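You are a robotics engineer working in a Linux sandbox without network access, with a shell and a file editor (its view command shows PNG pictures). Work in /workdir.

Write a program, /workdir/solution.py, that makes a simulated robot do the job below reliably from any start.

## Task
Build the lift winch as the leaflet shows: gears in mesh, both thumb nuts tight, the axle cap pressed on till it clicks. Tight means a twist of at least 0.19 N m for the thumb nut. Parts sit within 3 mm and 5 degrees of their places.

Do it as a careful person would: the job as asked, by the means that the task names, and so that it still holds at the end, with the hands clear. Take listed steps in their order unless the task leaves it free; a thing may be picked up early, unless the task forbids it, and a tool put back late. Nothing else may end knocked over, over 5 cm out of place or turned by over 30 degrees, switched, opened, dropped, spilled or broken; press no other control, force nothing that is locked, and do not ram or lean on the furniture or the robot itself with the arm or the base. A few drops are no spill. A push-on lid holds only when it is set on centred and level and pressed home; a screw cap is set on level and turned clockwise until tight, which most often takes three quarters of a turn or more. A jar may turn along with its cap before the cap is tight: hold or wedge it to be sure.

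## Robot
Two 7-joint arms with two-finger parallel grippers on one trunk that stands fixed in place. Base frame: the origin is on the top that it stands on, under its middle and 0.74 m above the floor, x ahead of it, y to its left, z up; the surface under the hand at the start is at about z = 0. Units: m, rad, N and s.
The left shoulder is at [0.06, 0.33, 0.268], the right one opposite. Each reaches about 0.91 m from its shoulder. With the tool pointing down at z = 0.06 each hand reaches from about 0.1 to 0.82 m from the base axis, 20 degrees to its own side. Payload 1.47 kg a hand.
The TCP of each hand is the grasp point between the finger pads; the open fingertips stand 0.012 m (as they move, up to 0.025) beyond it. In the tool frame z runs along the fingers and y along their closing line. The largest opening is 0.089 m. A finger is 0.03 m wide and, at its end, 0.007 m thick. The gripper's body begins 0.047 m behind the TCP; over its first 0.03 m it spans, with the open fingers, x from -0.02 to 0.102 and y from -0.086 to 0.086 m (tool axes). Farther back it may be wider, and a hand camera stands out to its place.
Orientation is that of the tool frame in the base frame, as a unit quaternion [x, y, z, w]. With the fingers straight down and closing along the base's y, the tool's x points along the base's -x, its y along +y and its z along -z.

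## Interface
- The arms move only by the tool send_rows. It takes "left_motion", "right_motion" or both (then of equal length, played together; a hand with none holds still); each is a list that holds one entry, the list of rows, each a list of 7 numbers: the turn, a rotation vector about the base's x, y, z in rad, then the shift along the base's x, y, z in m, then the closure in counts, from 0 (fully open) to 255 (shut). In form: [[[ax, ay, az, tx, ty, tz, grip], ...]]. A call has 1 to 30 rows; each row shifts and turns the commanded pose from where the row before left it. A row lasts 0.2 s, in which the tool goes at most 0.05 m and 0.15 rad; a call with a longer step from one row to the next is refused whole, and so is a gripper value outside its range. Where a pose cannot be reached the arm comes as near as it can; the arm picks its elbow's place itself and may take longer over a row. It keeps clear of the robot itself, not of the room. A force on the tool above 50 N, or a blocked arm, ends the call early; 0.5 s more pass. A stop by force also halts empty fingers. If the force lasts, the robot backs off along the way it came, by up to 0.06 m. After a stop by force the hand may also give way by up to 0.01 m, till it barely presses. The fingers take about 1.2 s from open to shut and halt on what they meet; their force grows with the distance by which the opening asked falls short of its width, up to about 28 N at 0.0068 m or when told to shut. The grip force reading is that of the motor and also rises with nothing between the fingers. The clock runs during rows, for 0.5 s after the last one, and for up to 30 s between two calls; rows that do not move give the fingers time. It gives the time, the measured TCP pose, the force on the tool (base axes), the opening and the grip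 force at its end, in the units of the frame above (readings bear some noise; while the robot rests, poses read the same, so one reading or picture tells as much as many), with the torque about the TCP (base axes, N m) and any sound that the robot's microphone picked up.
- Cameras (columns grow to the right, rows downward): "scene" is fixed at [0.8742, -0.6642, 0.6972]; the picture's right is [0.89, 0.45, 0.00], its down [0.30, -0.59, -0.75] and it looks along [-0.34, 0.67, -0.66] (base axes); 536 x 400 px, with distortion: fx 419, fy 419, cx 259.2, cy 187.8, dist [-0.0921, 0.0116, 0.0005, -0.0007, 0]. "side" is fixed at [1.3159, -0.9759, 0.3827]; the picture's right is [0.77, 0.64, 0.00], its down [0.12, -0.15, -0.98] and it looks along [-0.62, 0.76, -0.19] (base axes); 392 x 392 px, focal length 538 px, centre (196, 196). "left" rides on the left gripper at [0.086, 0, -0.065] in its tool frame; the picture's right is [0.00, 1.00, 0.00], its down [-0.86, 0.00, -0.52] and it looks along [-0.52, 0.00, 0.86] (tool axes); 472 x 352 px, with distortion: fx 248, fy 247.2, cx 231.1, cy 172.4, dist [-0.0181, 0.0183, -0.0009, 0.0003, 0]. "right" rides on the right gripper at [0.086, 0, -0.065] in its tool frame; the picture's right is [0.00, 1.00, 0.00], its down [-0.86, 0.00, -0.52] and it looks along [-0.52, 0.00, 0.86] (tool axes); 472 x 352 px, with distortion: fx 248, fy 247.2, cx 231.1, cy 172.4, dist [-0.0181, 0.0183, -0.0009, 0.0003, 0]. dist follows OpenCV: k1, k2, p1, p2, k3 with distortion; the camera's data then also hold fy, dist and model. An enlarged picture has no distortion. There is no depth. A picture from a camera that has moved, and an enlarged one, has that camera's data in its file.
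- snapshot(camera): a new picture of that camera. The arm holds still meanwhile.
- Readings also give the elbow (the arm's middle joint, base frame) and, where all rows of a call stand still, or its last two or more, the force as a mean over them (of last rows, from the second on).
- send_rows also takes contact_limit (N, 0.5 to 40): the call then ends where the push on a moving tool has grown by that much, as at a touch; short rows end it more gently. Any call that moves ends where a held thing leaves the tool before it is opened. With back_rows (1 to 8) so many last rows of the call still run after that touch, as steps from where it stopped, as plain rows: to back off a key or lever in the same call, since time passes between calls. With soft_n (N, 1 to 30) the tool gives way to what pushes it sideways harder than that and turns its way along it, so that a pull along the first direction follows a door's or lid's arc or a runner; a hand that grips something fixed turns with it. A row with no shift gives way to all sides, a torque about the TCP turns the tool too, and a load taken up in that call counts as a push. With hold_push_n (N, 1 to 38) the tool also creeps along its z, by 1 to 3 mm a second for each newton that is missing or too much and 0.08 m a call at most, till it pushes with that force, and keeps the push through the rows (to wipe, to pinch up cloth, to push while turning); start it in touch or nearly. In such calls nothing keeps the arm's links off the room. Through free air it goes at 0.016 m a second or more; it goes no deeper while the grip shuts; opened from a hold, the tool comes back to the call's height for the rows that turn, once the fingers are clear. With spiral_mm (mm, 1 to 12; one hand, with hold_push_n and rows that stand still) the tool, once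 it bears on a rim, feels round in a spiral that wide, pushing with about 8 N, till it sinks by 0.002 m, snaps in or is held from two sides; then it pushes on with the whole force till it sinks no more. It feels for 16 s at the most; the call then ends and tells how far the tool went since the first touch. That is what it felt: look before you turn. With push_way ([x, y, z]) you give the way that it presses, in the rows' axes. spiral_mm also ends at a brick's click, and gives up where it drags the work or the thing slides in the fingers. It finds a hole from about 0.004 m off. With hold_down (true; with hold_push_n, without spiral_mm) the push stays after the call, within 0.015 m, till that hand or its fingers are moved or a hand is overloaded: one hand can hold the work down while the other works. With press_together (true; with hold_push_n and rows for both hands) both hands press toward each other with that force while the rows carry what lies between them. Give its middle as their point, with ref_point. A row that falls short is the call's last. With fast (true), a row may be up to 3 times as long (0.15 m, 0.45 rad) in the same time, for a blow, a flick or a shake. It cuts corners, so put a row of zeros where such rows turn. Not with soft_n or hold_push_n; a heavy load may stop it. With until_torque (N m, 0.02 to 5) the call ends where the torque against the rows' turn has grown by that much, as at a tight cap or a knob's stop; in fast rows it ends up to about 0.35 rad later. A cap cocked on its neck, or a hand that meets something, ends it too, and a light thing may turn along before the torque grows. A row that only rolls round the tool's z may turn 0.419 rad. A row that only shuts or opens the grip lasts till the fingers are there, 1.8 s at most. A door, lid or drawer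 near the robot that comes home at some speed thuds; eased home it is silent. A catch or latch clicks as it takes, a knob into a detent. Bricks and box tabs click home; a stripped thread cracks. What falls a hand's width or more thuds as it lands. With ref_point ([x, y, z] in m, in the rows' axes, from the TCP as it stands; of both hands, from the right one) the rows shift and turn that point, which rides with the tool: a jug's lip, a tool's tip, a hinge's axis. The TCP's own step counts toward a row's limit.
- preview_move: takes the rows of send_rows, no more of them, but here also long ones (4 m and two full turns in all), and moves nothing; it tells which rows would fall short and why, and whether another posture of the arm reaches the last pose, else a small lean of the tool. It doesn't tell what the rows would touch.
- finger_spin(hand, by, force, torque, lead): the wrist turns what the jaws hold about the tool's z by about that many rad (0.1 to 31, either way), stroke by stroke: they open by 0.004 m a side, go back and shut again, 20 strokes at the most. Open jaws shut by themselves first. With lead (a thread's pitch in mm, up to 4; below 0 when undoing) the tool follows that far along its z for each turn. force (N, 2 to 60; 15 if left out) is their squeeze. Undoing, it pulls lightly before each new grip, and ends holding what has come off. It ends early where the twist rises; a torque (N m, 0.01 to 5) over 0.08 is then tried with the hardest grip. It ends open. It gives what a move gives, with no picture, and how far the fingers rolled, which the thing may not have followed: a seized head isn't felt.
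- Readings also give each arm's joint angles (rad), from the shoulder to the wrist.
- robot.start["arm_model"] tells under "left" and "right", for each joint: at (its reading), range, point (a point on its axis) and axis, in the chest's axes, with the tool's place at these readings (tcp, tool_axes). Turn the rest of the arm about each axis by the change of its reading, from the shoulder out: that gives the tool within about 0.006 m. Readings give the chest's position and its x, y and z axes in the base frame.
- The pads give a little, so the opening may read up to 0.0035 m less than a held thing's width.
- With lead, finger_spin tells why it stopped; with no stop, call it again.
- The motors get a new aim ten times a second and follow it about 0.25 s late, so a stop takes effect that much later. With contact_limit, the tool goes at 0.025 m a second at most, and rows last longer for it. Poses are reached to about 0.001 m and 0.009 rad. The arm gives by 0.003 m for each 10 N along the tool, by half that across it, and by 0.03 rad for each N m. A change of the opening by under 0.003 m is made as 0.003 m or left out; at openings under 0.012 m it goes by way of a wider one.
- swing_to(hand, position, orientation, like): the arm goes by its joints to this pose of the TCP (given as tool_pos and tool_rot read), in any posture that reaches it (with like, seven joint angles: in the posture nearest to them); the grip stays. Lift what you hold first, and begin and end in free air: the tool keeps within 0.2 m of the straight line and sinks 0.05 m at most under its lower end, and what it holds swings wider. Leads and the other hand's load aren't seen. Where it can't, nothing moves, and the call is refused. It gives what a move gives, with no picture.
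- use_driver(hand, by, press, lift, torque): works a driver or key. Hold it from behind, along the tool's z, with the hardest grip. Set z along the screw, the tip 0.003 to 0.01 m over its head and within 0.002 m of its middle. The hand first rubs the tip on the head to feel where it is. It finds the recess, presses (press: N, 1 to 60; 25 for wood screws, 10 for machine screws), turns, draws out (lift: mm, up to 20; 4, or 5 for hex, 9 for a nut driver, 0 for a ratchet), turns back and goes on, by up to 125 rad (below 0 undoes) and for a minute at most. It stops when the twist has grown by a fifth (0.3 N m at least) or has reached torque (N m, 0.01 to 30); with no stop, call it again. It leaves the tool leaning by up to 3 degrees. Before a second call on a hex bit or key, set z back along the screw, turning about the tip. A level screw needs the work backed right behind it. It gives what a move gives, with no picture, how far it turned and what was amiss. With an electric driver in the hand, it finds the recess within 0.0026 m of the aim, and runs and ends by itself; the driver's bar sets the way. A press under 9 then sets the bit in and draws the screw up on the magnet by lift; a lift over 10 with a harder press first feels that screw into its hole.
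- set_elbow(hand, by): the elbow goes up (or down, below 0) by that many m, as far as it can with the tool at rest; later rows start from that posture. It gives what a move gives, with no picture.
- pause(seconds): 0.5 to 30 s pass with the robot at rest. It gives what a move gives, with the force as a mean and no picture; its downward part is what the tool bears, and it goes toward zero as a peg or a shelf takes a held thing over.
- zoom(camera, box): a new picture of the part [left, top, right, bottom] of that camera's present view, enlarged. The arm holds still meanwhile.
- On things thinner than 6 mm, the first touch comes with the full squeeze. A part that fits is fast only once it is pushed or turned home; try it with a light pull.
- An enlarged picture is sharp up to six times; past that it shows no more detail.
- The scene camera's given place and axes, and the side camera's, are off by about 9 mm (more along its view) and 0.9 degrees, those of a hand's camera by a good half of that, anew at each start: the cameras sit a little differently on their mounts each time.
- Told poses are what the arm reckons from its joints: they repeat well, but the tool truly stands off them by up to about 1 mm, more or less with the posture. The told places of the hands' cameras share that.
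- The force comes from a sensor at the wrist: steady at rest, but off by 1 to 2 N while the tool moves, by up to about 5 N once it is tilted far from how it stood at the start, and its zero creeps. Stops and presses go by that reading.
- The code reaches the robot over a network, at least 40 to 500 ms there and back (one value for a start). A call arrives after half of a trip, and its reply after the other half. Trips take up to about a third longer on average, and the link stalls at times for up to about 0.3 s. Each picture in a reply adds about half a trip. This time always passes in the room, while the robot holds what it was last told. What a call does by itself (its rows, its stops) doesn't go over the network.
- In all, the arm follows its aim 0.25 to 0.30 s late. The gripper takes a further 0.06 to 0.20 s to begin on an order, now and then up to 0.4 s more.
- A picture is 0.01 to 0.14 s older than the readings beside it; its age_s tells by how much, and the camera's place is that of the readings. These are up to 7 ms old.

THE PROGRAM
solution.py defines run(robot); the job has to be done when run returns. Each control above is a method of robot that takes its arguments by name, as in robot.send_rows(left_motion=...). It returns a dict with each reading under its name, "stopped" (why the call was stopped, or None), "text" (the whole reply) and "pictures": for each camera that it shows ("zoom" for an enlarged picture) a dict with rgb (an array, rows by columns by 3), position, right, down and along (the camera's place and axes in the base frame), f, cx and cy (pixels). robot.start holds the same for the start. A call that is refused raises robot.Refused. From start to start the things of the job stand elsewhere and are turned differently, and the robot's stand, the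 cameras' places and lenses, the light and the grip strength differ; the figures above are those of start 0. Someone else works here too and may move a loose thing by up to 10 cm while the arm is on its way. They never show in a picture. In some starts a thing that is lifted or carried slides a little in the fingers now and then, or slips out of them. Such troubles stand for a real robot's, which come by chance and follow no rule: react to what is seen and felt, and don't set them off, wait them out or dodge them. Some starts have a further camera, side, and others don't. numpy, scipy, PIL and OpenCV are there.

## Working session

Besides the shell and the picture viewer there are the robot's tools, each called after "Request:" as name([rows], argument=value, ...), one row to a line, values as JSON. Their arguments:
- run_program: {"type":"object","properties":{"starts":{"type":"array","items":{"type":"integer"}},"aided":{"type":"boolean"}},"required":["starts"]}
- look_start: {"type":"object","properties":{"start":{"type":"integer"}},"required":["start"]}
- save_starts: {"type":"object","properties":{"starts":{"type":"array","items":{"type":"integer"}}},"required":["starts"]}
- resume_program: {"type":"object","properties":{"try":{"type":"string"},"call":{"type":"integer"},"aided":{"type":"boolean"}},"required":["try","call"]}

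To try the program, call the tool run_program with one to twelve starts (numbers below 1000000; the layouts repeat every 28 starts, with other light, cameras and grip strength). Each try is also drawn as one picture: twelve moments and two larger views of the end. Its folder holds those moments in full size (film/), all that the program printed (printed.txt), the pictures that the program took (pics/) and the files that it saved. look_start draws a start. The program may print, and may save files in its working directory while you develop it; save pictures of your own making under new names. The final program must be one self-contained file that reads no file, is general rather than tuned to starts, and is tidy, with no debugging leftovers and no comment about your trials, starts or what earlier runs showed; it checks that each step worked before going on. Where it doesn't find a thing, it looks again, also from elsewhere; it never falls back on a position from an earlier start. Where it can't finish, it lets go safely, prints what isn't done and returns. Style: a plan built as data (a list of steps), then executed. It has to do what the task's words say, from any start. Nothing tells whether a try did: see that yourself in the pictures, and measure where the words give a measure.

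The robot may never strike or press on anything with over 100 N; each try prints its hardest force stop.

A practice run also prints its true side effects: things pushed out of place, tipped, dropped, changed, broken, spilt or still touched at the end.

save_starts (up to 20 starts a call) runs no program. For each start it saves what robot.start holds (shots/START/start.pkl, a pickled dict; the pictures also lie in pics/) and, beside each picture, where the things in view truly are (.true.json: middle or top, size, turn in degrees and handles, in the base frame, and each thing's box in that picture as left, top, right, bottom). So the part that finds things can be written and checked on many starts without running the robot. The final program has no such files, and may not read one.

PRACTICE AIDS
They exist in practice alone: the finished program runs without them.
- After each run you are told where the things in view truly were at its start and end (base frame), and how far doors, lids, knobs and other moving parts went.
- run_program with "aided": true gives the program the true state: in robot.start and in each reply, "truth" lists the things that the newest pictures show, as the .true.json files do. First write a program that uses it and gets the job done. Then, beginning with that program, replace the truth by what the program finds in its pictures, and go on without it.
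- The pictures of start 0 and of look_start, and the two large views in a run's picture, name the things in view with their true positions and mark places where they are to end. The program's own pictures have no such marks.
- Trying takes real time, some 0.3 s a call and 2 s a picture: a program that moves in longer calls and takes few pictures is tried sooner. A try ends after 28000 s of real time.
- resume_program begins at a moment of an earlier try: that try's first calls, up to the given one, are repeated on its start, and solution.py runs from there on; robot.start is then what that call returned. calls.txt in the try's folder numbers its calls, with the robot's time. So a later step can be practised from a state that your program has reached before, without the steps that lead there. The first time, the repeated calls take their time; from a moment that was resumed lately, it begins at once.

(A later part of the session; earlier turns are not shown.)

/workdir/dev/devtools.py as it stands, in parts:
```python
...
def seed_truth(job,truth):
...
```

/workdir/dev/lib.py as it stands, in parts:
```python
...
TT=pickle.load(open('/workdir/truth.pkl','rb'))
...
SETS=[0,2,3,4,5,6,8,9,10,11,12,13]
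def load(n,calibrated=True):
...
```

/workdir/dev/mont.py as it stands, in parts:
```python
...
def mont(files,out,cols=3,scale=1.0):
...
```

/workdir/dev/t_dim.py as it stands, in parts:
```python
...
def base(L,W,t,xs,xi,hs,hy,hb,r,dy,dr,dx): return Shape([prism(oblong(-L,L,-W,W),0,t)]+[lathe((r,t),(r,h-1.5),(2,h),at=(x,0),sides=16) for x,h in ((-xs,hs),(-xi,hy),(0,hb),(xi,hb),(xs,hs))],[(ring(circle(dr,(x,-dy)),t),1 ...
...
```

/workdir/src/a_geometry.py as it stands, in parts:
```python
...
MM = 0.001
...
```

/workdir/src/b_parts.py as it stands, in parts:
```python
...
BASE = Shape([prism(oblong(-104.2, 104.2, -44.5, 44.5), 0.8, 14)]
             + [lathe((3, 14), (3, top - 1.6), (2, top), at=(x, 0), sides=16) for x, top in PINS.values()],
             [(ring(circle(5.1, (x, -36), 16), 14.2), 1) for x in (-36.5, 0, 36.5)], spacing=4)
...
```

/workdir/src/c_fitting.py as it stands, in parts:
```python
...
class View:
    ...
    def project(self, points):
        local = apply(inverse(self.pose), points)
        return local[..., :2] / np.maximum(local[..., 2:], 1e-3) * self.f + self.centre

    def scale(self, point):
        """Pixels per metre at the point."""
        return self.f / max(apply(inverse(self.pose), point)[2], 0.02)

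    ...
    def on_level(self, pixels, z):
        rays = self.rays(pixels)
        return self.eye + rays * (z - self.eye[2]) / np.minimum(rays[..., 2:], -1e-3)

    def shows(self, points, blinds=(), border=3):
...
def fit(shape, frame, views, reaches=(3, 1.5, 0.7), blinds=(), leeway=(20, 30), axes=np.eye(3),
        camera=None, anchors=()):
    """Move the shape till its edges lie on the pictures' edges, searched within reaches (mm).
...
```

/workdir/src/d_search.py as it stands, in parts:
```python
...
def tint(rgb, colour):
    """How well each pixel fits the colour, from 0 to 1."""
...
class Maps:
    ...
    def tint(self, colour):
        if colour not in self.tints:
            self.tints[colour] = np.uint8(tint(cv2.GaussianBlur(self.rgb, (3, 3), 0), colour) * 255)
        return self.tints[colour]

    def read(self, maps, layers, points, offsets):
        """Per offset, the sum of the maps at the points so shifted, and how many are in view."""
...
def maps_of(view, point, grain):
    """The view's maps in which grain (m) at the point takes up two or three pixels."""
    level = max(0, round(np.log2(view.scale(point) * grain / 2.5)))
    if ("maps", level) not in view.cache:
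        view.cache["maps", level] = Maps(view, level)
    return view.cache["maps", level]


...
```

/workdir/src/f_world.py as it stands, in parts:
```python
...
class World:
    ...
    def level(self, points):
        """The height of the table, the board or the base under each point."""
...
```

```bash
cd /workdir && cat dev/devtools.py dev/run_aided.py dev/x_crank.py dev/build.py dev/lib.py dev/t_search.py dev/t_big.py dev/st.py dev/collect.py
```

```text
# dev-only helpers, appended to the sources by build.py
import pickle as _pk, time as _tm, os as _os
np.set_printoptions(precision=2,suppress=True,linewidth=200)
_N=[0]; _JOB=[None]; _T0=_tm.time()
def v6(T): return '['+' '.join(f'{x:.1f}' for x in np.r_[T[:3,3]*1000,np.degrees(Rotation.from_matrix(T[:3,:3]).as_rotvec())])+']'
def _overlay(view,items):
    im=view.rgb.copy()
    for k,it in enumerate(items):
        if it[1] is None: continue
        _,px,_=seen_edges(it[0],it[1],view,it[2] if len(it)>2 else ())
        for p in px: cv2.circle(im,(int(p[0]*16),int(p[1]*16)),12,[(0,255,0),(255,0,255),(0,255,255)][k%3],-1,cv2.LINE_AA,4)
    return im
def log(*a,views=(),items=()):
    out=[]
    for x in a:
        if isinstance(x,np.ndarray) and x.shape==(4,4): out.append(v6(x))
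        elif isinstance(x,(float,np.floating)): out.append(f'{x:.4g}')
        else: out.append(str(x).replace('\n',' | '))
    if views:
        _os.makedirs('dbg',exist_ok=True); _N[0]+=1
        for k,v in enumerate(views): cv2.imwrite(f'dbg/{_N[0]:03d}_{k}_{str(a[0]).replace(" ","_")}.jpg',_overlay(v,items)[...,::-1],[1,88])
        out.append(f'#{_N[0]}')
        _pk.dump(dict(a=[x for x in a if isinstance(x,(str,float,np.ndarray))],items=[it[1] for it in items],views=[dict(rgb=v.rgb,f=v.f,centre=v.centre,pose=v.pose,blinds=[(b.pieces,f) for b,f in v.blinds]) for v in views],
            arms=[(m.tool,m.opening,m.hold,m.part and m.part.name) for m in _JOB[0].arms] if _JOB[0] else None),open(f'dbg/{_N[0]:03d}.pkl','wb'))
    j=_JOB[0]
    with open('log.txt','a') as f: print(f'{j.readings["time"]:.0f}s c{_CALLS[0]}' if j else '',*out,file=f)
_CALLS=[0]
class Counted:
    def __init__(s,r): s._r=r; s.start=r.start; s.Refused=r.Refused
    def __getattr__(s,k):
        f=getattr(s._r,k)
        def g(**kw):
            _CALLS[0]+=1
            return f(**kw)
        return g
def seed_truth(job,truth):
    w=job.world; used=[]
    for t in truth:
        F=pose(t['centre'])@turn('z',t['yaw'])
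        if t['name']=='winch leaflet': w.leaflet.frame=pose((*t['centre'][:2],0))@turn('z',t['yaw']-90)@shift(x=.0965)
        elif t['name']=='winch project board': w.board.frame=pose((*t['centre'][:2],0))@turn('z',t['yaw']-90)
        elif t['name']=='winch base': w.base.frame=F@shift(z=-.049)
        else:
            p=[p for p in w.parts if p.name==t['name'] and p not in used][0]; used.append(p)
            p.frame=F@pose(-p.shape.bulk.middle)
    w.bin.frame=shift(.327,-.42,0)
def save_state(job,name):
    w=job.world
    _pk.dump(dict(things=[(t.frame,t.seat) for t in [w.base,w.board,w.leaflet,w.bin,*w.parts]],pegs=[p.frame for p in w.pegs],
        arms=[(a.camera.correction,a.mount,a.counts,a.aim) for a in job.arms],calls=_CALLS[0],start=_START[0],extra={k:v for k,v in vars(job).items() if k in('white',)}),open(name,'wb'))
_START=[None]
def load_state(robot,name):
    S=_pk.load(open(name,'rb')); _START[0]=S['start']; _CALLS[0]=S['calls']
    now=robot.start; robot.start=S['start']
    job=Job(robot); job.readings.update({k:v for k,v in now.items() if k!='pictures'}); w=job.world
    for t,(f,s) in zip([w.base,w.board,w.leaflet,w.bin,*w.parts],S['things']): t.frame,t.seat=f,s
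    w.pegs=[Thing('peg',PEG,'wood',frame=f) for f in S['pegs']]
    for a,(c,m,n,aim) in zip(job.arms,S['arms']): a.camera.correction,a.mount,a.counts,a.aim=c,m,n,aim
    vars(job).update(S['extra'])
    return job
RESUME=None; LAST=99
def run(robot):
    robot=Counted(robot)
    if RESUME:
        job=load_state(robot,f'/workdir/runs/{RESUME[0]}/state{RESUME[1]}.pkl'); _JOB[0]=job; first=RESUME[1]
    else:
        _START[0]=dict(robot.start)
        job=Job(robot); _JOB[0]=job; seed_truth(job,robot.start['truth']); first=0
        for arm in job.arms[::-1]:
            job.engage(arm); job.calibrate(arm)
    for k,step in enumerate(PLAN):
        if k<first or k>LAST: continue
        save_state(job,f'state{k}.pkl'); log('=====',k,step)
        for attempt in range(3):
            try:
                job.carry_out(step); break
            except Trouble as t:
                log('TROUBLE',t)
                if k>=9 or 'did not close' not in str(t) and 'left the tool' not in str(t): raise
                for arm in job.arms:
                    if arm.counts>0:
                        arm.part=None; arm.set_fingers(.06); arm.rise(); arm.park()
                tr=[t for t in robot.snapshot(camera='scene')['truth'] if t['name']==step.part]
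                p=[p for p in job.world.parts if p.name==step.part and p.seat is None][0]
                others=[q for q in job.world.parts if q is not p and q.name==p.name]
                t=max(tr,key=lambda t:min([np.linalg.norm(q.middle-t['centre']) for q in others] or [0]))
                p.frame=pose(t['centre'])@turn('z',t['yaw'])@pose(-p.shape.bulk.middle)
    print('real',_tm.time()-_T0)
def key(self,arm,step):
    base=self.world.base; pin=[p for p in self.world.parts if p.name=='drive pinion'][0]
    rel=lambda: inverse(base.frame)@arm.tool@arm.hold
    log('pinion seat',pin.seat)
    def pic(tag):
        v=arm.look(apply(arm.tool@arm.hold,(0,0,0)),.06); log(tag,rel(),arm.force,np.array(self.readings[arm.hand+'_ft_torque']),views=[v],items=[(arm.part.shape,arm.tool@arm.hold),(pin.shape,pin.frame)])
    for d in (0,*np.diff((0,6,-6,12,-12))):
        if d:
            self.lower(arm,self.height(arm)+3,None); arm.twist(arm.aim@arm.hold,d)
        self.lower(arm,step.seat-3); pic('touch')
        if self.height(arm)<step.seat+4: break
    else:
        arm.twist(arm.aim@arm.hold,12)
        st=arm.follow([arm.aim]*4,hold_push_n=6,spiral_mm=2); log(st,self.readings['text'].split('chest axes')[1][50:]); pic('spiral')
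    log('turn',arm.twist(arm.aim@arm.hold,20,until_torque=.15)); pic('turned')
    log('turn',arm.twist(arm.aim@arm.hold,wrap(-90-heading(rel()[:3,0])),until_torque=.15)); pic('turned')
Job.key=key
def press(self,arm,step):
    base=self.world.base; rel=lambda: inverse(base.frame)@arm.tool@arm.hold
    def pic(tag):
        v=arm.look(apply(arm.tool@arm.hold,(0,0,0)),.06); log(tag,rel(),arm.force,self.readings['text'].split('chest axes')[1][50:],views=[v],items=[(arm.part.shape,arm.tool@arm.hold)])
    self.lower(arm,step.seat-3); pic('set')
    for n in (8,14,20,28,36):
        st=arm.follow([arm.aim]*8,hold_push_n=n); log(n,st,{k:v for k,v in self.readings.items() if 'sound' in k or 'hear' in k or 'mic' in k},self.readings['text'].split('chest axes')[1][50:]); pic('pressed')
Job.press=press
del PLAN[9:11]
_plan=Job.plan
def plan(self,part,step,arms):
    if len(arms)==2:
        for a in arms: a.park()
    return _plan(self,part,step,arms)
Job.plan=plan
import glob,sys
src=''.join(open(f).read() for f in sorted(glob.glob('/workdir/src/*.py')))
tail=open('/workdir/dev/devtools.py').read()+open('/workdir/dev/'+sys.argv[1]).read()
for a in sys.argv[2:]: tail+='\n'+a+'\n'
compile(src+tail,'solution.py','exec')
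open('/workdir/solution.py','w').write(src+tail)
import glob as _g
for _f in sorted(_g.glob('/workdir/src/*.py')):
    exec(compile(open(_f).read(),_f,'exec'))
import pickle
np.set_printoptions(precision=4,suppress=True,linewidth=160)
from mont import mont
def overlay(view,items,up=2,crop=None):
    im=cv2.resize(view.rgb,None,fx=up,fy=up,interpolation=cv2.INTER_CUBIC)
    for k,it in enumerate(items):
        shape,frame=it[:2]
        _,px,_=seen_edges(shape,frame,view,it[2] if len(it)>2 else ())
        for p in (px+0.5)*up-0.5: cv2.circle(im,(int(p[0]*16),int(p[1]*16)),16,[(0,255,0),(255,0,255),(0,255,255)][k%3],-1,cv2.LINE_AA,4)
    return im
def vec6(T): return np.r_[T[:3,3]*1000,np.degrees(Rotation.from_matrix(T[:3,:3]).as_rotvec())]
def tune(build,params,groups,names=None,rounds=3,span=(2.0,0.8,0.3),reach=(1.5,.7,.5),camera=None,leeway=(20,30)):
    """groups: list of [frame, views]; scans each parameter for the best edge support"""
    def score(sh,tol):
        t=[]
        for g in groups:
            for v in g[1]:
                m=Matches(sh,g[0],v,tol*2.5*MM,())
                if len(m.points): t.append(m.errors(g[0],max(tol*MM*m.scale,.8))[1])
        return np.concatenate(t).mean()
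    for r in range(rounds):
        for g in groups: g[0],s=fit(build(**params),g[0],g[1],reach,camera=camera,leeway=leeway)
        for k in names or params:
            xs=params[k]+np.linspace(-1,1,9)*span[r]
            ss=np.array([score(build(**{**params,k:x}),max(span[r]/3,.2)) for x in xs])
            i=ss.argmax(); w=np.maximum(ss-(ss.max()-0.3*(ss.max()-ss.min())),0)+1e-12*(np.arange(9)==4)
            params[k]=float((xs*w).sum()/w.sum())
        print({k:round(v,2) for k,v in params.items()},round(s,3),flush=True)
    return params
TT=pickle.load(open('/workdir/truth.pkl','rb'))
def truth(n,name): return [t for t in TT[n] if t['name']==name]
def logdir(n): return f'/workdir/runs/{"008" if n==6 else "009"}_start{n}'
SETS=[0,2,3,4,5,6,8,9,10,11,12,13]
def load(n,calibrated=True):
    import os
    L=pickle.load(open(logdir(n)+'/log.pkl','rb'))
    cams={h:Camera() for h in('left','right')}
    P=[l for l in L if l['tag']=='pano']
    pan=[View(stitch([l['pic'] for l in P[i:i+6]]),cams[P[i]['cam']]) for i in range(0,len(P),6)]
    cal={h:[View(l['pic'],cams[h]) for l in L if l['tag']=='cal' and l['cam']==h] for h in cams}
    f=f'/workdir/dev/cal{n}.pkl'
    if calibrated:
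        c=pickle.load(open(f,'rb'))
        for h in cams: cams[h].correction=c[h]
    return cams,pan,cal
def pic(run,k,cam=None):
    import json,glob
    f=glob.glob(f'/workdir/runs/{run}/pics/{k:03d}_*.png')[0]
    d=json.load(open(f[:-4]+'.json')); d['rgb']=cv2.imread(f)[...,::-1].copy()
    return d
from lib import *
exec(open('devtools.py').read())
import time,sys
def look_for(w,part,views,area,upright,spots):
    grain=float(np.clip(part.shape.radius/14,2*MM,5*MM)); blinds=w.blinds([w.board]); out=[]
    for spot in spots:
        near=[v for v in views if v.shows(spot[None]+(0,0,.02),(),10)[0]]
        near=sorted(near,key=lambda v:-v.scale(spot))[:3]
        if not near: continue
        offs=lattice(max(14*MM,part.shape.radius*(.9 if part.shape.radius>.06 else .5)),grain); offs[:,2]=w.level(offs+spot)
        if part.name=='top plate': offs=np.vstack([offs,offs+(0,0,.009)])
        f,s=locate(part,[pose(spot)@f for f in resting_poses(part.kind,upright)],offs,near,grain,blinds,tries=2 if upright else 5,allowed=lambda f:w.is_possible(part,f),leeway=(8,15))
        out.append((s,f))
    return out
for n in map(int,sys.argv[1:]) if len(sys.argv)>1 else SETS:
    cams,pan,cal=load(n)
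    class J: world=World()
    seed_truth(J,TT[n]); w=J.world
    w.base.frame,_=fit(BASE,w.base.frame,cal['right'],(6,3,1.5,.7))
    T={p:p.middle for p in w.parts}
    for p in w.parts: p.frame=None
    area=np.array([(x,y,0) for x in np.arange(.18,.76,.004) for y in np.arange(-.56,.46,.004)]); area[:,2]=w.level(area)+.008
    t0=time.time(); msg=''
    order=sorted(w.parts,key=lambda p:-p.shape.radius)
    def err(p,f): return min(np.linalg.norm(apply(f,p.shape.middle)-T[q]) for q in T if q.name==p.name)*1e3 if f is not None else 999
    for upright,count,thr in((True,5,.42),(False,4,.15)):
        for p in order:
            if p.frame is not None: continue
            blinds=w.blinds([w.board]); t1=time.time()
            spots=list(promising_spots(p,pan,area,blinds,count))
            rank=[k for k,s in enumerate(spots) if min(np.hypot(*(s-T[q])[:2]) for q in T if q.name==p.name)<max(.016,p.shape.radius*.8)]
            R=look_for(w,p,pan,area,True,spots)
            if not upright: R+=look_for(w,p,pan,area,False,spots)
            R=sorted(R,key=lambda r:-r[0]); s,f=R[0]
            false=max([r[0] for r in R if err(p,r[1])>12],default=0)
            if s>thr: p.frame=f
            msg+=f"{'' if upright else '*'}{p.name.split()[-1][:5]} {s:.2f}/{false:.2f} r{rank[0] if rank else '-'}"+(f' e{err(p,f):.0f}' if err(p,f)>3 else '')+(f' t{angle_between(f[:3,2],UP):.0f}' if f is not None and angle_between(f[:3,2],UP)>5 else '')+(f' {time.time()-t1:.0f}s' if time.time()-t1>3 else '')+'; '
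    print(n,f'{time.time()-t0:.0f}s',msg,flush=True)
from lib import *
exec(open('devtools.py').read())
import time
ims=[]
for n in range(14):
    s=pickle.load(open(f'/workdir/shots/{n}/start.pkl','rb'))
    v=View(s['pictures']['scene'],Camera())
    class J: world=World()
    seed_truth(J,TT[n]); w=J.world; items=[]; msg=''
    for th,centre,reach,yaws,grain in ((w.board,(.5,0,0),.2,np.arange(-30,31,3),.012),(w.leaflet,(.3,0,0),.25,np.arange(-36,37,3),.012)):
        t0=time.time()
        f,sc=locate(th,[pose(centre)@turn('z',y) for y in yaws],lattice(reach,grain),[v],grain,leeway=((30,30,.1),(.01,.01,10)))
        msg+=f'{th.name} {v6(inverse(th.frame)@f)} {sc:.2f} {time.time()-t0:.1f}s  '; items.append((th.shape,f)); th.found=f
    th=w.base; t0=time.time()
    res=[locate(th,[w.board.found@shift(0,y,.012)@turn('z',a) for a in np.arange(0,360,6)],lattice(.16,.006),[v],.006,leeway=((30,30,.1),(.01,.01,10))) for y in (-.2,0,.2)]
    f,sc=max(res,key=lambda r:r[1]); items.append((th.shape,f))
    print(n,msg,v6(inverse(th.frame)@f),np.round([r[1] for r in res],2),round(time.time()-t0,1))
    ims.append(overlay(v,items,up=1))
mont(ims[:12],'/workdir/pics/m.png',4,.85)
from lib import *
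exec(open('/workdir/dev/devtools.py').read())
class Fake:
    Refused=Exception
    def __init__(s,start): s.start=start
def state(run,k):
    S=pickle.load(open(f'/workdir/runs/{run}/state{k}.pkl','rb'))
    job=load_state(Fake(S['start']),f'/workdir/runs/{run}/state{k}.pkl')
    for a in job.arms:
        j=a.postures(a.level_pose((0.42,a.side*.47,.3),120))[0][1]; job.readings[a.hand+'_joint angles']=j
    return job
import sys; sys.path.insert(0,'/workdir/dev')
from xl import *
from lib import *
def run(robot):
    x=X(robot); s=robot.start
    chest=pose(s['chest position'],np.array(s['chest axes']).T)
    C={h:Chain(s['arm_model'][h],chest) for h in('left','right')}
    def go(h,T,j3=0.0):
        q=np.array(x.last[h+'_joint angles']); q[2]=j3
        q=C[h].solve(T,q,[0,1,3,4,5,6])
        if q is None: print('no ik',h,T[:3,3]); return
        q[6]=(q[6]+np.pi)%(2*np.pi)-np.pi
        try: r=x.upd(robot.swing_to(hand=h,position=list(T[:3,3]),orientation=list(Rotation.from_matrix(T[:3,:3]).as_quat()),like=list(q)))
        except robot.Refused as e: print('refused',e); return
        if r["stopped"]: print(r["stopped"])
    def facing(target,yaw,lean,dist):
        return pose(target)@turn('z',yaw)@DOWN@turn('y',31.1-lean)@pose(rotation=CAMERA_MOUNT[:3,:3])@shift(z=-dist)@inverse(CAMERA_MOUNT)
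    def pano(h):
        for j in range(2):
            for i in range(3): x.shot(h,'pano',[157*i,117*j,157*i+158,117*j+118])
    B=np.array([t for t in s['truth'] if t['name']=='winch base'][0]['centre'])
    park=lambda h,sg: go(h,pose((0.36,sg*0.52,0.32))@turn('z',sg*90)@DOWN)
    park('left',1)
    for h,sg in (('right',-1),('left',1)):
        for eye,yaw,pitch in (((0.27,-0.06+sg*0.19,0.45),sg*5,0),((0.48,-0.06+sg*0.39,0.42),-sg*90,0),((0.68,-0.06+sg*0.17,0.44),180,2)):
            R=turn('z',yaw)@DOWN@turn('y',pitch)
            T=R.copy(); T[:3,3]=np.array(eye)-R[:3,:3]@CAMERA_MOUNT[:3,3]
            go(h,T); pano(h)
        for yaw,lean,d in ((sg*250,31,.27),(sg*180,20,.27),(sg*90,31,.27),(sg*20,45,.29),(sg*20,12,.27)):
            go(h,facing(B,yaw,lean,d)); x.zoom_at(h,'cal',B,0.2)
        if h=='right': park(h,sg)
    x.save()
```

View /workdir/start0/pics/000_scene.png

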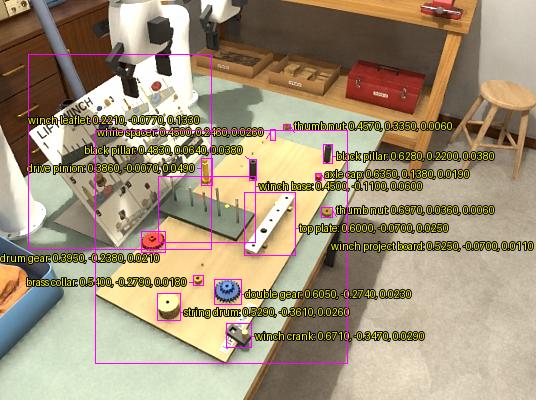

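```bash
cd /workdir/dev && cat > t_show.py <<'E'
from lib import *
import sys
n=int(sys.argv[1])
cams,pan,cal=load(n)
mont([v.rgb for v in pan],'/workdir/pics/m.png',2,.62)
print([v.rgb.shape for v in pan])
for t in TT[n]: print(t['name'],np.round(t['centre'],3),t['yaw'],np.round(t['size'],3))
E
python t_show.py 6; cat mont.py; ls /workdir/runs
```

```text
[(698, 1399, 3), (698, 1399, 3), (698, 1399, 3), (698, 1399, 3), (698, 1399, 3), (698, 1399, 3)]
winch base [ 0.428 -0.079  0.061] -93.0 [0.21  0.09  0.098]
double gear [ 0.546 -0.227  0.024] -104.0 [0.051 0.051 0.022]
drive pinion [ 0.327 -0.289  0.031] -83.0 [0.028 0.028 0.073]
brass collar [ 0.637 -0.208  0.018] 1.0 [0.016 0.016 0.012]
drum gear [ 0.406 -0.376  0.021] -30.0 [0.051 0.051 0.018]
string drum [ 0.522 -0.371  0.026] 69.0 [0.04  0.04  0.028]
white spacer [0.352 0.267 0.014] 36.0 [0.014 0.014 0.028]
black pillar [0.34  0.075 0.008] 93.0 [0.018 0.018 0.051]
black pillar [0.578 0.147 0.038] 144.0 [0.018 0.018 0.051]
top plate [ 0.6   -0.07   0.025] 90.0 [0.2   0.03  0.008]
winch crank [ 0.667 -0.306  0.029] 47.0 [0.043 0.02  0.034]
thumb nut [0.561 0.1   0.018] -134.0 [0.025 0.025 0.011]
thumb nut [0.641 0.147 0.018] 21.0 [0.025 0.025 0.011]
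axle cap [0.689 0.059 0.007] -168.0 [0.016 0.016 0.014]
winch leaflet [ 0.215 -0.088  0.133] 92.0 [0.42  0.193 0.265]
winch project board [ 0.525 -0.07   0.011] 90.0 [0.66  0.3   0.021]
import sys, glob
from PIL import Image, ImageDraw
def mont(files,out,cols=3,scale=1.0):
    ims=[Image.open(f).convert('RGB') if isinstance(f,str) else Image.fromarray(f) for f in files]
    w=int(max(i.width for i in ims)*scale); h=int(max(i.height for i in ims)*scale)
    rows=(len(ims)+cols-1)//cols
    W=Image.new('RGB',(w*cols,h*rows))
    for k,im in enumerate(ims):
        if scale!=1: im=im.resize((int(im.width*scale),int(im.height*scale)),Image.LANCZOS)
        d=ImageDraw.Draw(im); lab=files[k].split('/')[-1][:-4] if isinstance(files[k],str) else str(k)
        d.rectangle([0,0,7*len(lab),11],fill=(0,0,0)); d.text((1,0),lab,fill=(255,255,0))
        W.paste(im,(w*(k%cols),h*(k//cols)))
    W.save(out)
if __name__=='__main__':
    mont(sys.argv[4:],'/workdir/pics/'+sys.argv[1]+'.png',int(sys.argv[2]),float(sys.argv[3]))
001_start0
003_start0
004_start1
005_start1
006_start1
007_start2
008_start6
009_start0
009_start10
009_start11
009_start12
009_start13
009_start2
009_start3
009_start4
009_start5
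009_start8
009_start9
010_start1
011_start1
012_start1
013_start1
014_start7
015_start7
016_start1
016_start7
016_start8
017_start7
018_start7
019_start7
020_start7
021_start7
```

View /workdir/pics/m.png

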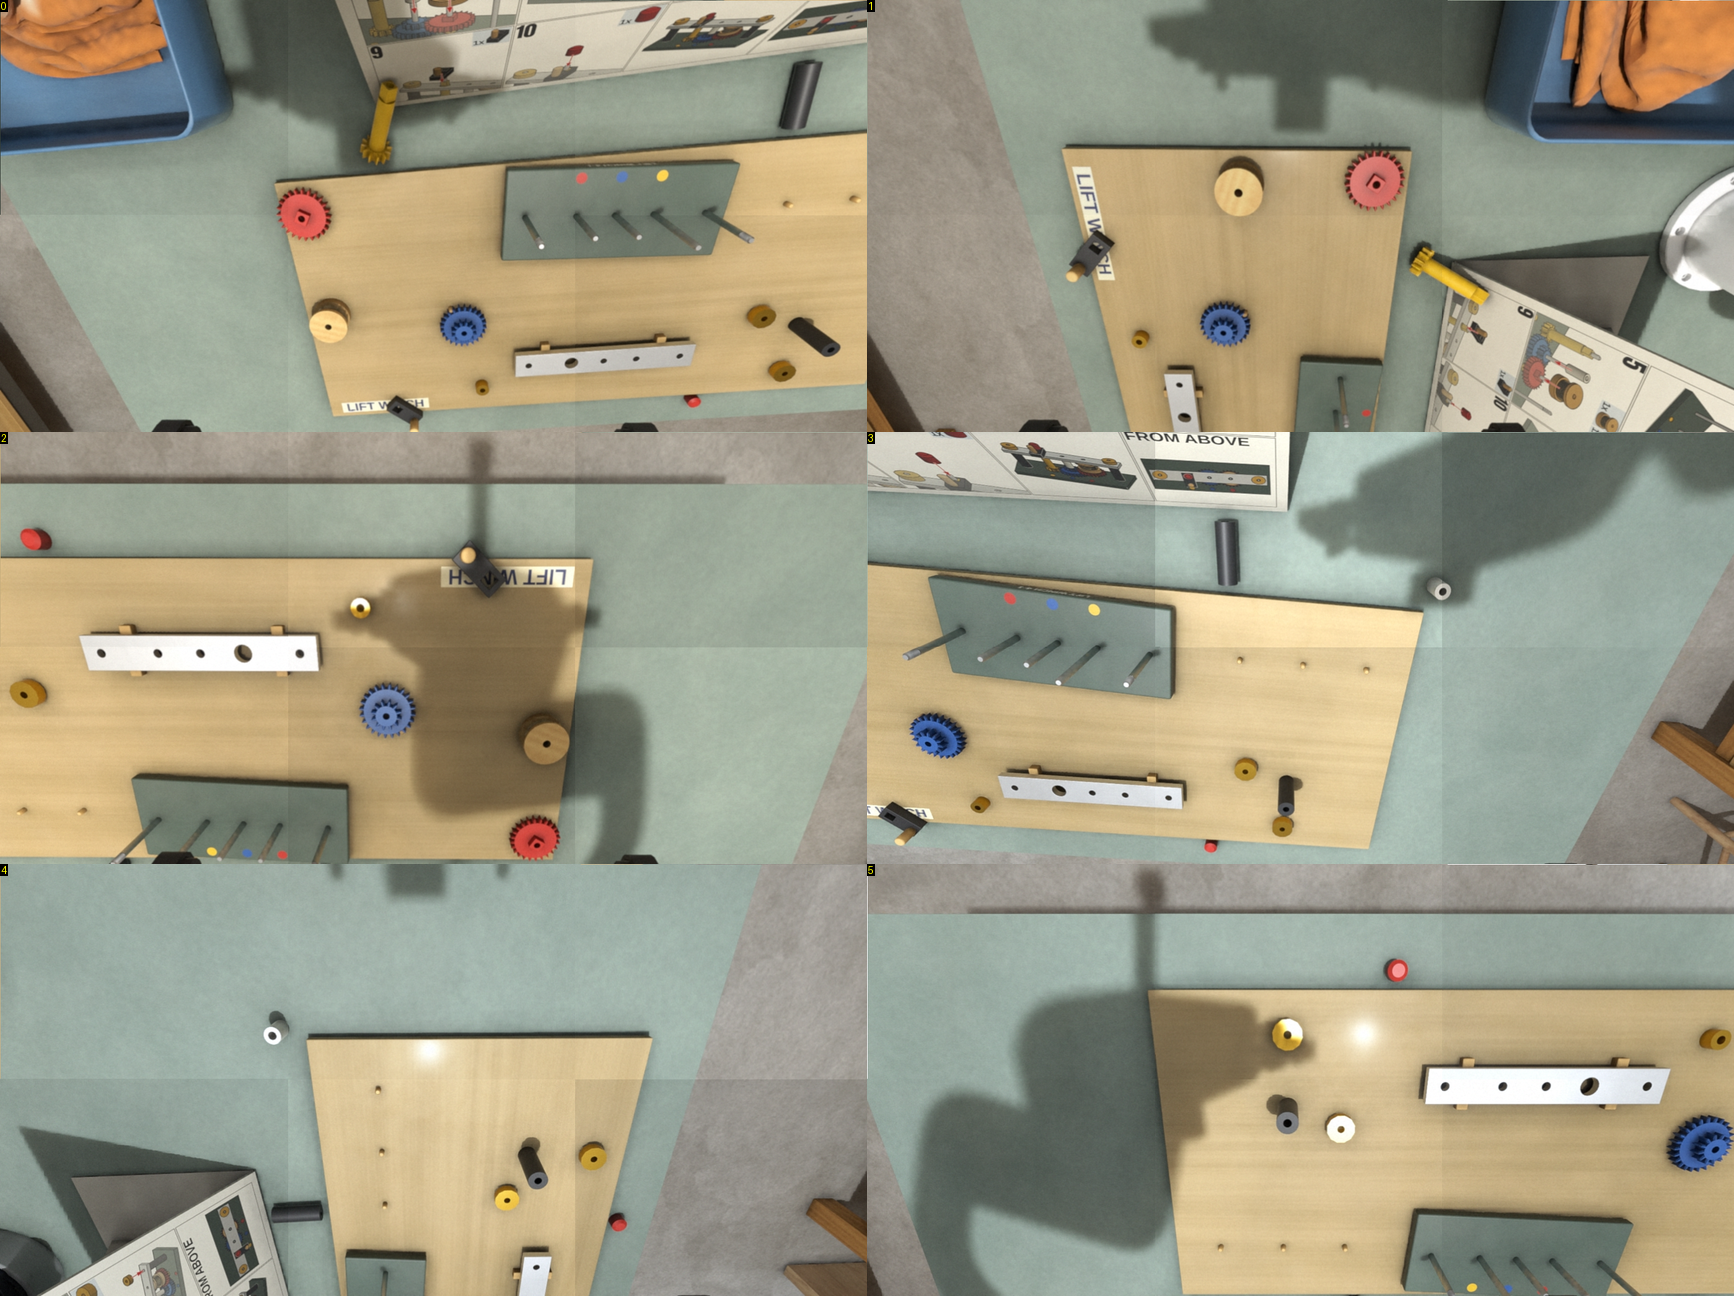

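```bash
cd /workdir/dev && cat > t_spots.py <<'E'
from lib import *
exec(open('devtools.py').read())
import time,sys,collections
ORDER=['top plate','double gear','drum gear','drive pinion','axle cap','thumb nut','brass collar','black pillar','winch crank','white spacer','string drum']
R=collections.defaultdict(list)
for n in SETS:
    cams,pan,cal=load(n)
    class J: world=World()
    seed_truth(J,TT[n]); w=J.world
    w.base.frame,_=fit(BASE,w.base.frame,cal['right'],(6,3,1.5,.7))
    F={p:p.frame for p in w.parts}; T={p:p.middle for p in w.parts}
    for p in w.parts: p.frame=None
    area=np.array([(x,y,0) for x in np.arange(.18,.76,.004) for y in np.arange(-.56,.46,.004)]); area[:,2]=w.level(area)+.010
    for p in sorted(w.parts,key=lambda p:ORDER.index(p.name)):
        blinds=w.blinds([w.board]); feats=[]
        thick=np.sort(p.shape.high-p.shape.low)[1]
        for v in pan:
            m=maps_of(v,v.on_level(v.centre,0),2*MM); sc=v.scale(v.on_level(v.centre,0))/m.shrink
            shown=v.shows(area,blinds,12); px=(v.project(area)/m.shrink).astype(int)*shown[:,None]
            def B(im,s): 
                sm=cv2.resize(im.astype(np.float32),None,fx=.25,fy=.25,interpolation=cv2.INTER_AREA)
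                return cv2.GaussianBlur(sm,(0,0),s*sc/4)[np.minimum(px[:,1]//4,sm.shape[0]-1),np.minimum(px[:,0]//4,sm.shape[1]-1)]
            f={'shown':shown}
            for k in (.3,.5):
                st,a,b=(B(e,k*thick) for e in (m.strength,*m.slant)); f['st',k]=st; f['co',k]=np.abs(st-np.hypot(a,b))
            f['col']=B(m.tint(p.colour),.2*thick)/255
            feats.append(f)
        W=sum(f['shown'] for f in feats)
        V={}
        for k in (.3,.5):
            for mix in (0,.15):
                V[f'{k}/{mix}/lin']=lambda f,k=k,mix=mix: np.sqrt((f['co',k]+mix*f['st',k])*(np.minimum(f['col'],.8)+.02))
                V[f'{k}/{mix}/sq']=lambda f,k=k,mix=mix: np.sqrt(f['co',k]+mix*f['st',k])*(np.minimum(f['col'],.8)+.05)
        for name,g in V.items():
            heat=sum(g(f)*f['shown'] for f in feats)/(W+.5); rank=20
            for r in range(20):
                s=area[heat.argmax()]
                d=min(np.hypot(*(s-T[q])[:2]) for q in T if q.name==p.name and q.frame is None)
                if d<max(.014,p.shape.radius*.8): rank=r; break
                heat[np.hypot(*(area-s)[:,:2].T)<max(p.shape.radius,15*MM)]=0
            R[p.name,name].append(rank)
            if name=='0.3/0.15/sq': q=min((q for q in T if q.name==p.name and q.frame is None),key=lambda q:np.hypot(*(s-T[q])[:2]))
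        F[p],F[q],T[p],T[q]=F[q],F[p],T[q],T[p]
        p.frame=F[p]
for k in ORDER:
    print(k,' | '.join(f"{name} {sorted(R[k,name])[-3:]}" for name in V))
E
time python t_spots.py
```

```text
top plate 0.3/0/lin [20, 20, 20] | 0.3/0/sq [20, 20, 20] | 0.3/0.15/lin [20, 20, 20] | 0.3/0.15/sq [20, 20, 20] | 0.5/0/lin [20, 20, 20] | 0.5/0/sq [20, 20, 20] | 0.5/0.15/lin [20, 20, 20] | 0.5/0.15/sq [20, 20, 20]
double gear 0.3/0/lin [0, 0, 0] | 0.3/0/sq [0, 0, 0] | 0.3/0.15/lin [0, 0, 0] | 0.3/0.15/sq [0, 0, 0] | 0.5/0/lin [0, 0, 0] | 0.5/0/sq [0, 0, 0] | 0.5/0.15/lin [0, 0, 0] | 0.5/0.15/sq [0, 0, 0]
drum gear 0.3/0/lin [0, 0, 0] | 0.3/0/sq [0, 0, 0] | 0.3/0.15/lin [0, 0, 0] | 0.3/0.15/sq [0, 0, 0] | 0.5/0/lin [0, 0, 0] | 0.5/0/sq [0, 0, 0] | 0.5/0.15/lin [0, 0, 0] | 0.5/0.15/sq [0, 0, 0]
drive pinion 0.3/0/lin [0, 1, 1] | 0.3/0/sq [0, 0, 1] | 0.3/0.15/lin [0, 1, 1] | 0.3/0.15/sq [0, 0, 1] | 0.5/0/lin [0, 0, 0] | 0.5/0/sq [0, 0, 0] | 0.5/0.15/lin [0, 0, 0] | 0.5/0.15/sq [0, 0, 0]
axle cap 0.3/0/lin [2, 2, 8] | 0.3/0/sq [1, 2, 7] | 0.3/0.15/lin [1, 2, 8] | 0.3/0.15/sq [1, 2, 7] | 0.5/0/lin [1, 1, 6] | 0.5/0/sq [1, 1, 7] | 0.5/0.15/lin [1, 1, 7] | 0.5/0.15/sq [1, 1, 7]
thumb nut 0.3/0/lin [4, 4, 4] | 0.3/0/sq [4, 4, 4] | 0.3/0.15/lin [4, 4, 4] | 0.3/0.15/sq [4, 4, 4] | 0.5/0/lin [3, 4, 4] | 0.5/0/sq [3, 4, 4] | 0.5/0.15/lin [3, 4, 4] | 0.5/0.15/sq [3, 4, 4]
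brass collar 0.3/0/lin [2, 2, 3] | 0.3/0/sq [2, 2, 3] | 0.3/0.15/lin [2, 2, 3] | 0.3/0.15/sq [2, 2, 3] | 0.5/0/lin [2, 3, 3] | 0.5/0/sq [2, 2, 3] | 0.5/0.15/lin [2, 3, 3] | 0.5/0.15/sq [2, 2, 3]
black pillar 0.3/0/lin [20, 20, 20] | 0.3/0/sq [20, 20, 20] | 0.3/0.15/lin [20, 20, 20] | 0.3/0.15/sq [20, 20, 20] | 0.5/0/lin [20, 20, 20] | 0.5/0/sq [20, 20, 20] | 0.5/0.15/lin [20, 20, 20] | 0.5/0.15/sq [20, 20, 20]
winch crank 0.3/0/lin [0, 1, 2] | 0.3/0/sq [0, 1, 2] | 0.3/0.15/lin [0, 1, 2] | 0.3/0.15/sq [0, 1, 2] | 0.5/0/lin [0, 0, 1] | 0.5/0/sq [0, 1, 1] | 0.5/0.15/lin [0, 0, 1] | 0.5/0.15/sq [0, 1, 1]
white spacer 0.3/0/lin [7, 7, 10] | 0.3/0/sq [6, 7, 11] | 0.3/0.15/lin [7, 7, 11] | 0.3/0.15/sq [6, 7, 15] | 0.5/0/lin [6, 6, 6] | 0.5/0/sq [6, 6, 9] | 0.5/0.15/lin [6, 6, 6] | 0.5/0.15/sq [6, 6, 10]
string drum 0.3/0/lin [9, 9, 14] | 0.3/0/sq [7, 7, 10] | 0.3/0.15/lin [9, 11, 14] | 0.3/0.15/sq [6, 7, 10] | 0.5/0/lin [8, 9, 9] | 0.5/0/sq [4, 6, 7] | 0.5/0.15/lin [7, 8, 9] | 0.5/0.15/sq [4, 6, 7]
real	0m45.717s
user	1m27.024s
sys	0m1.101s
```

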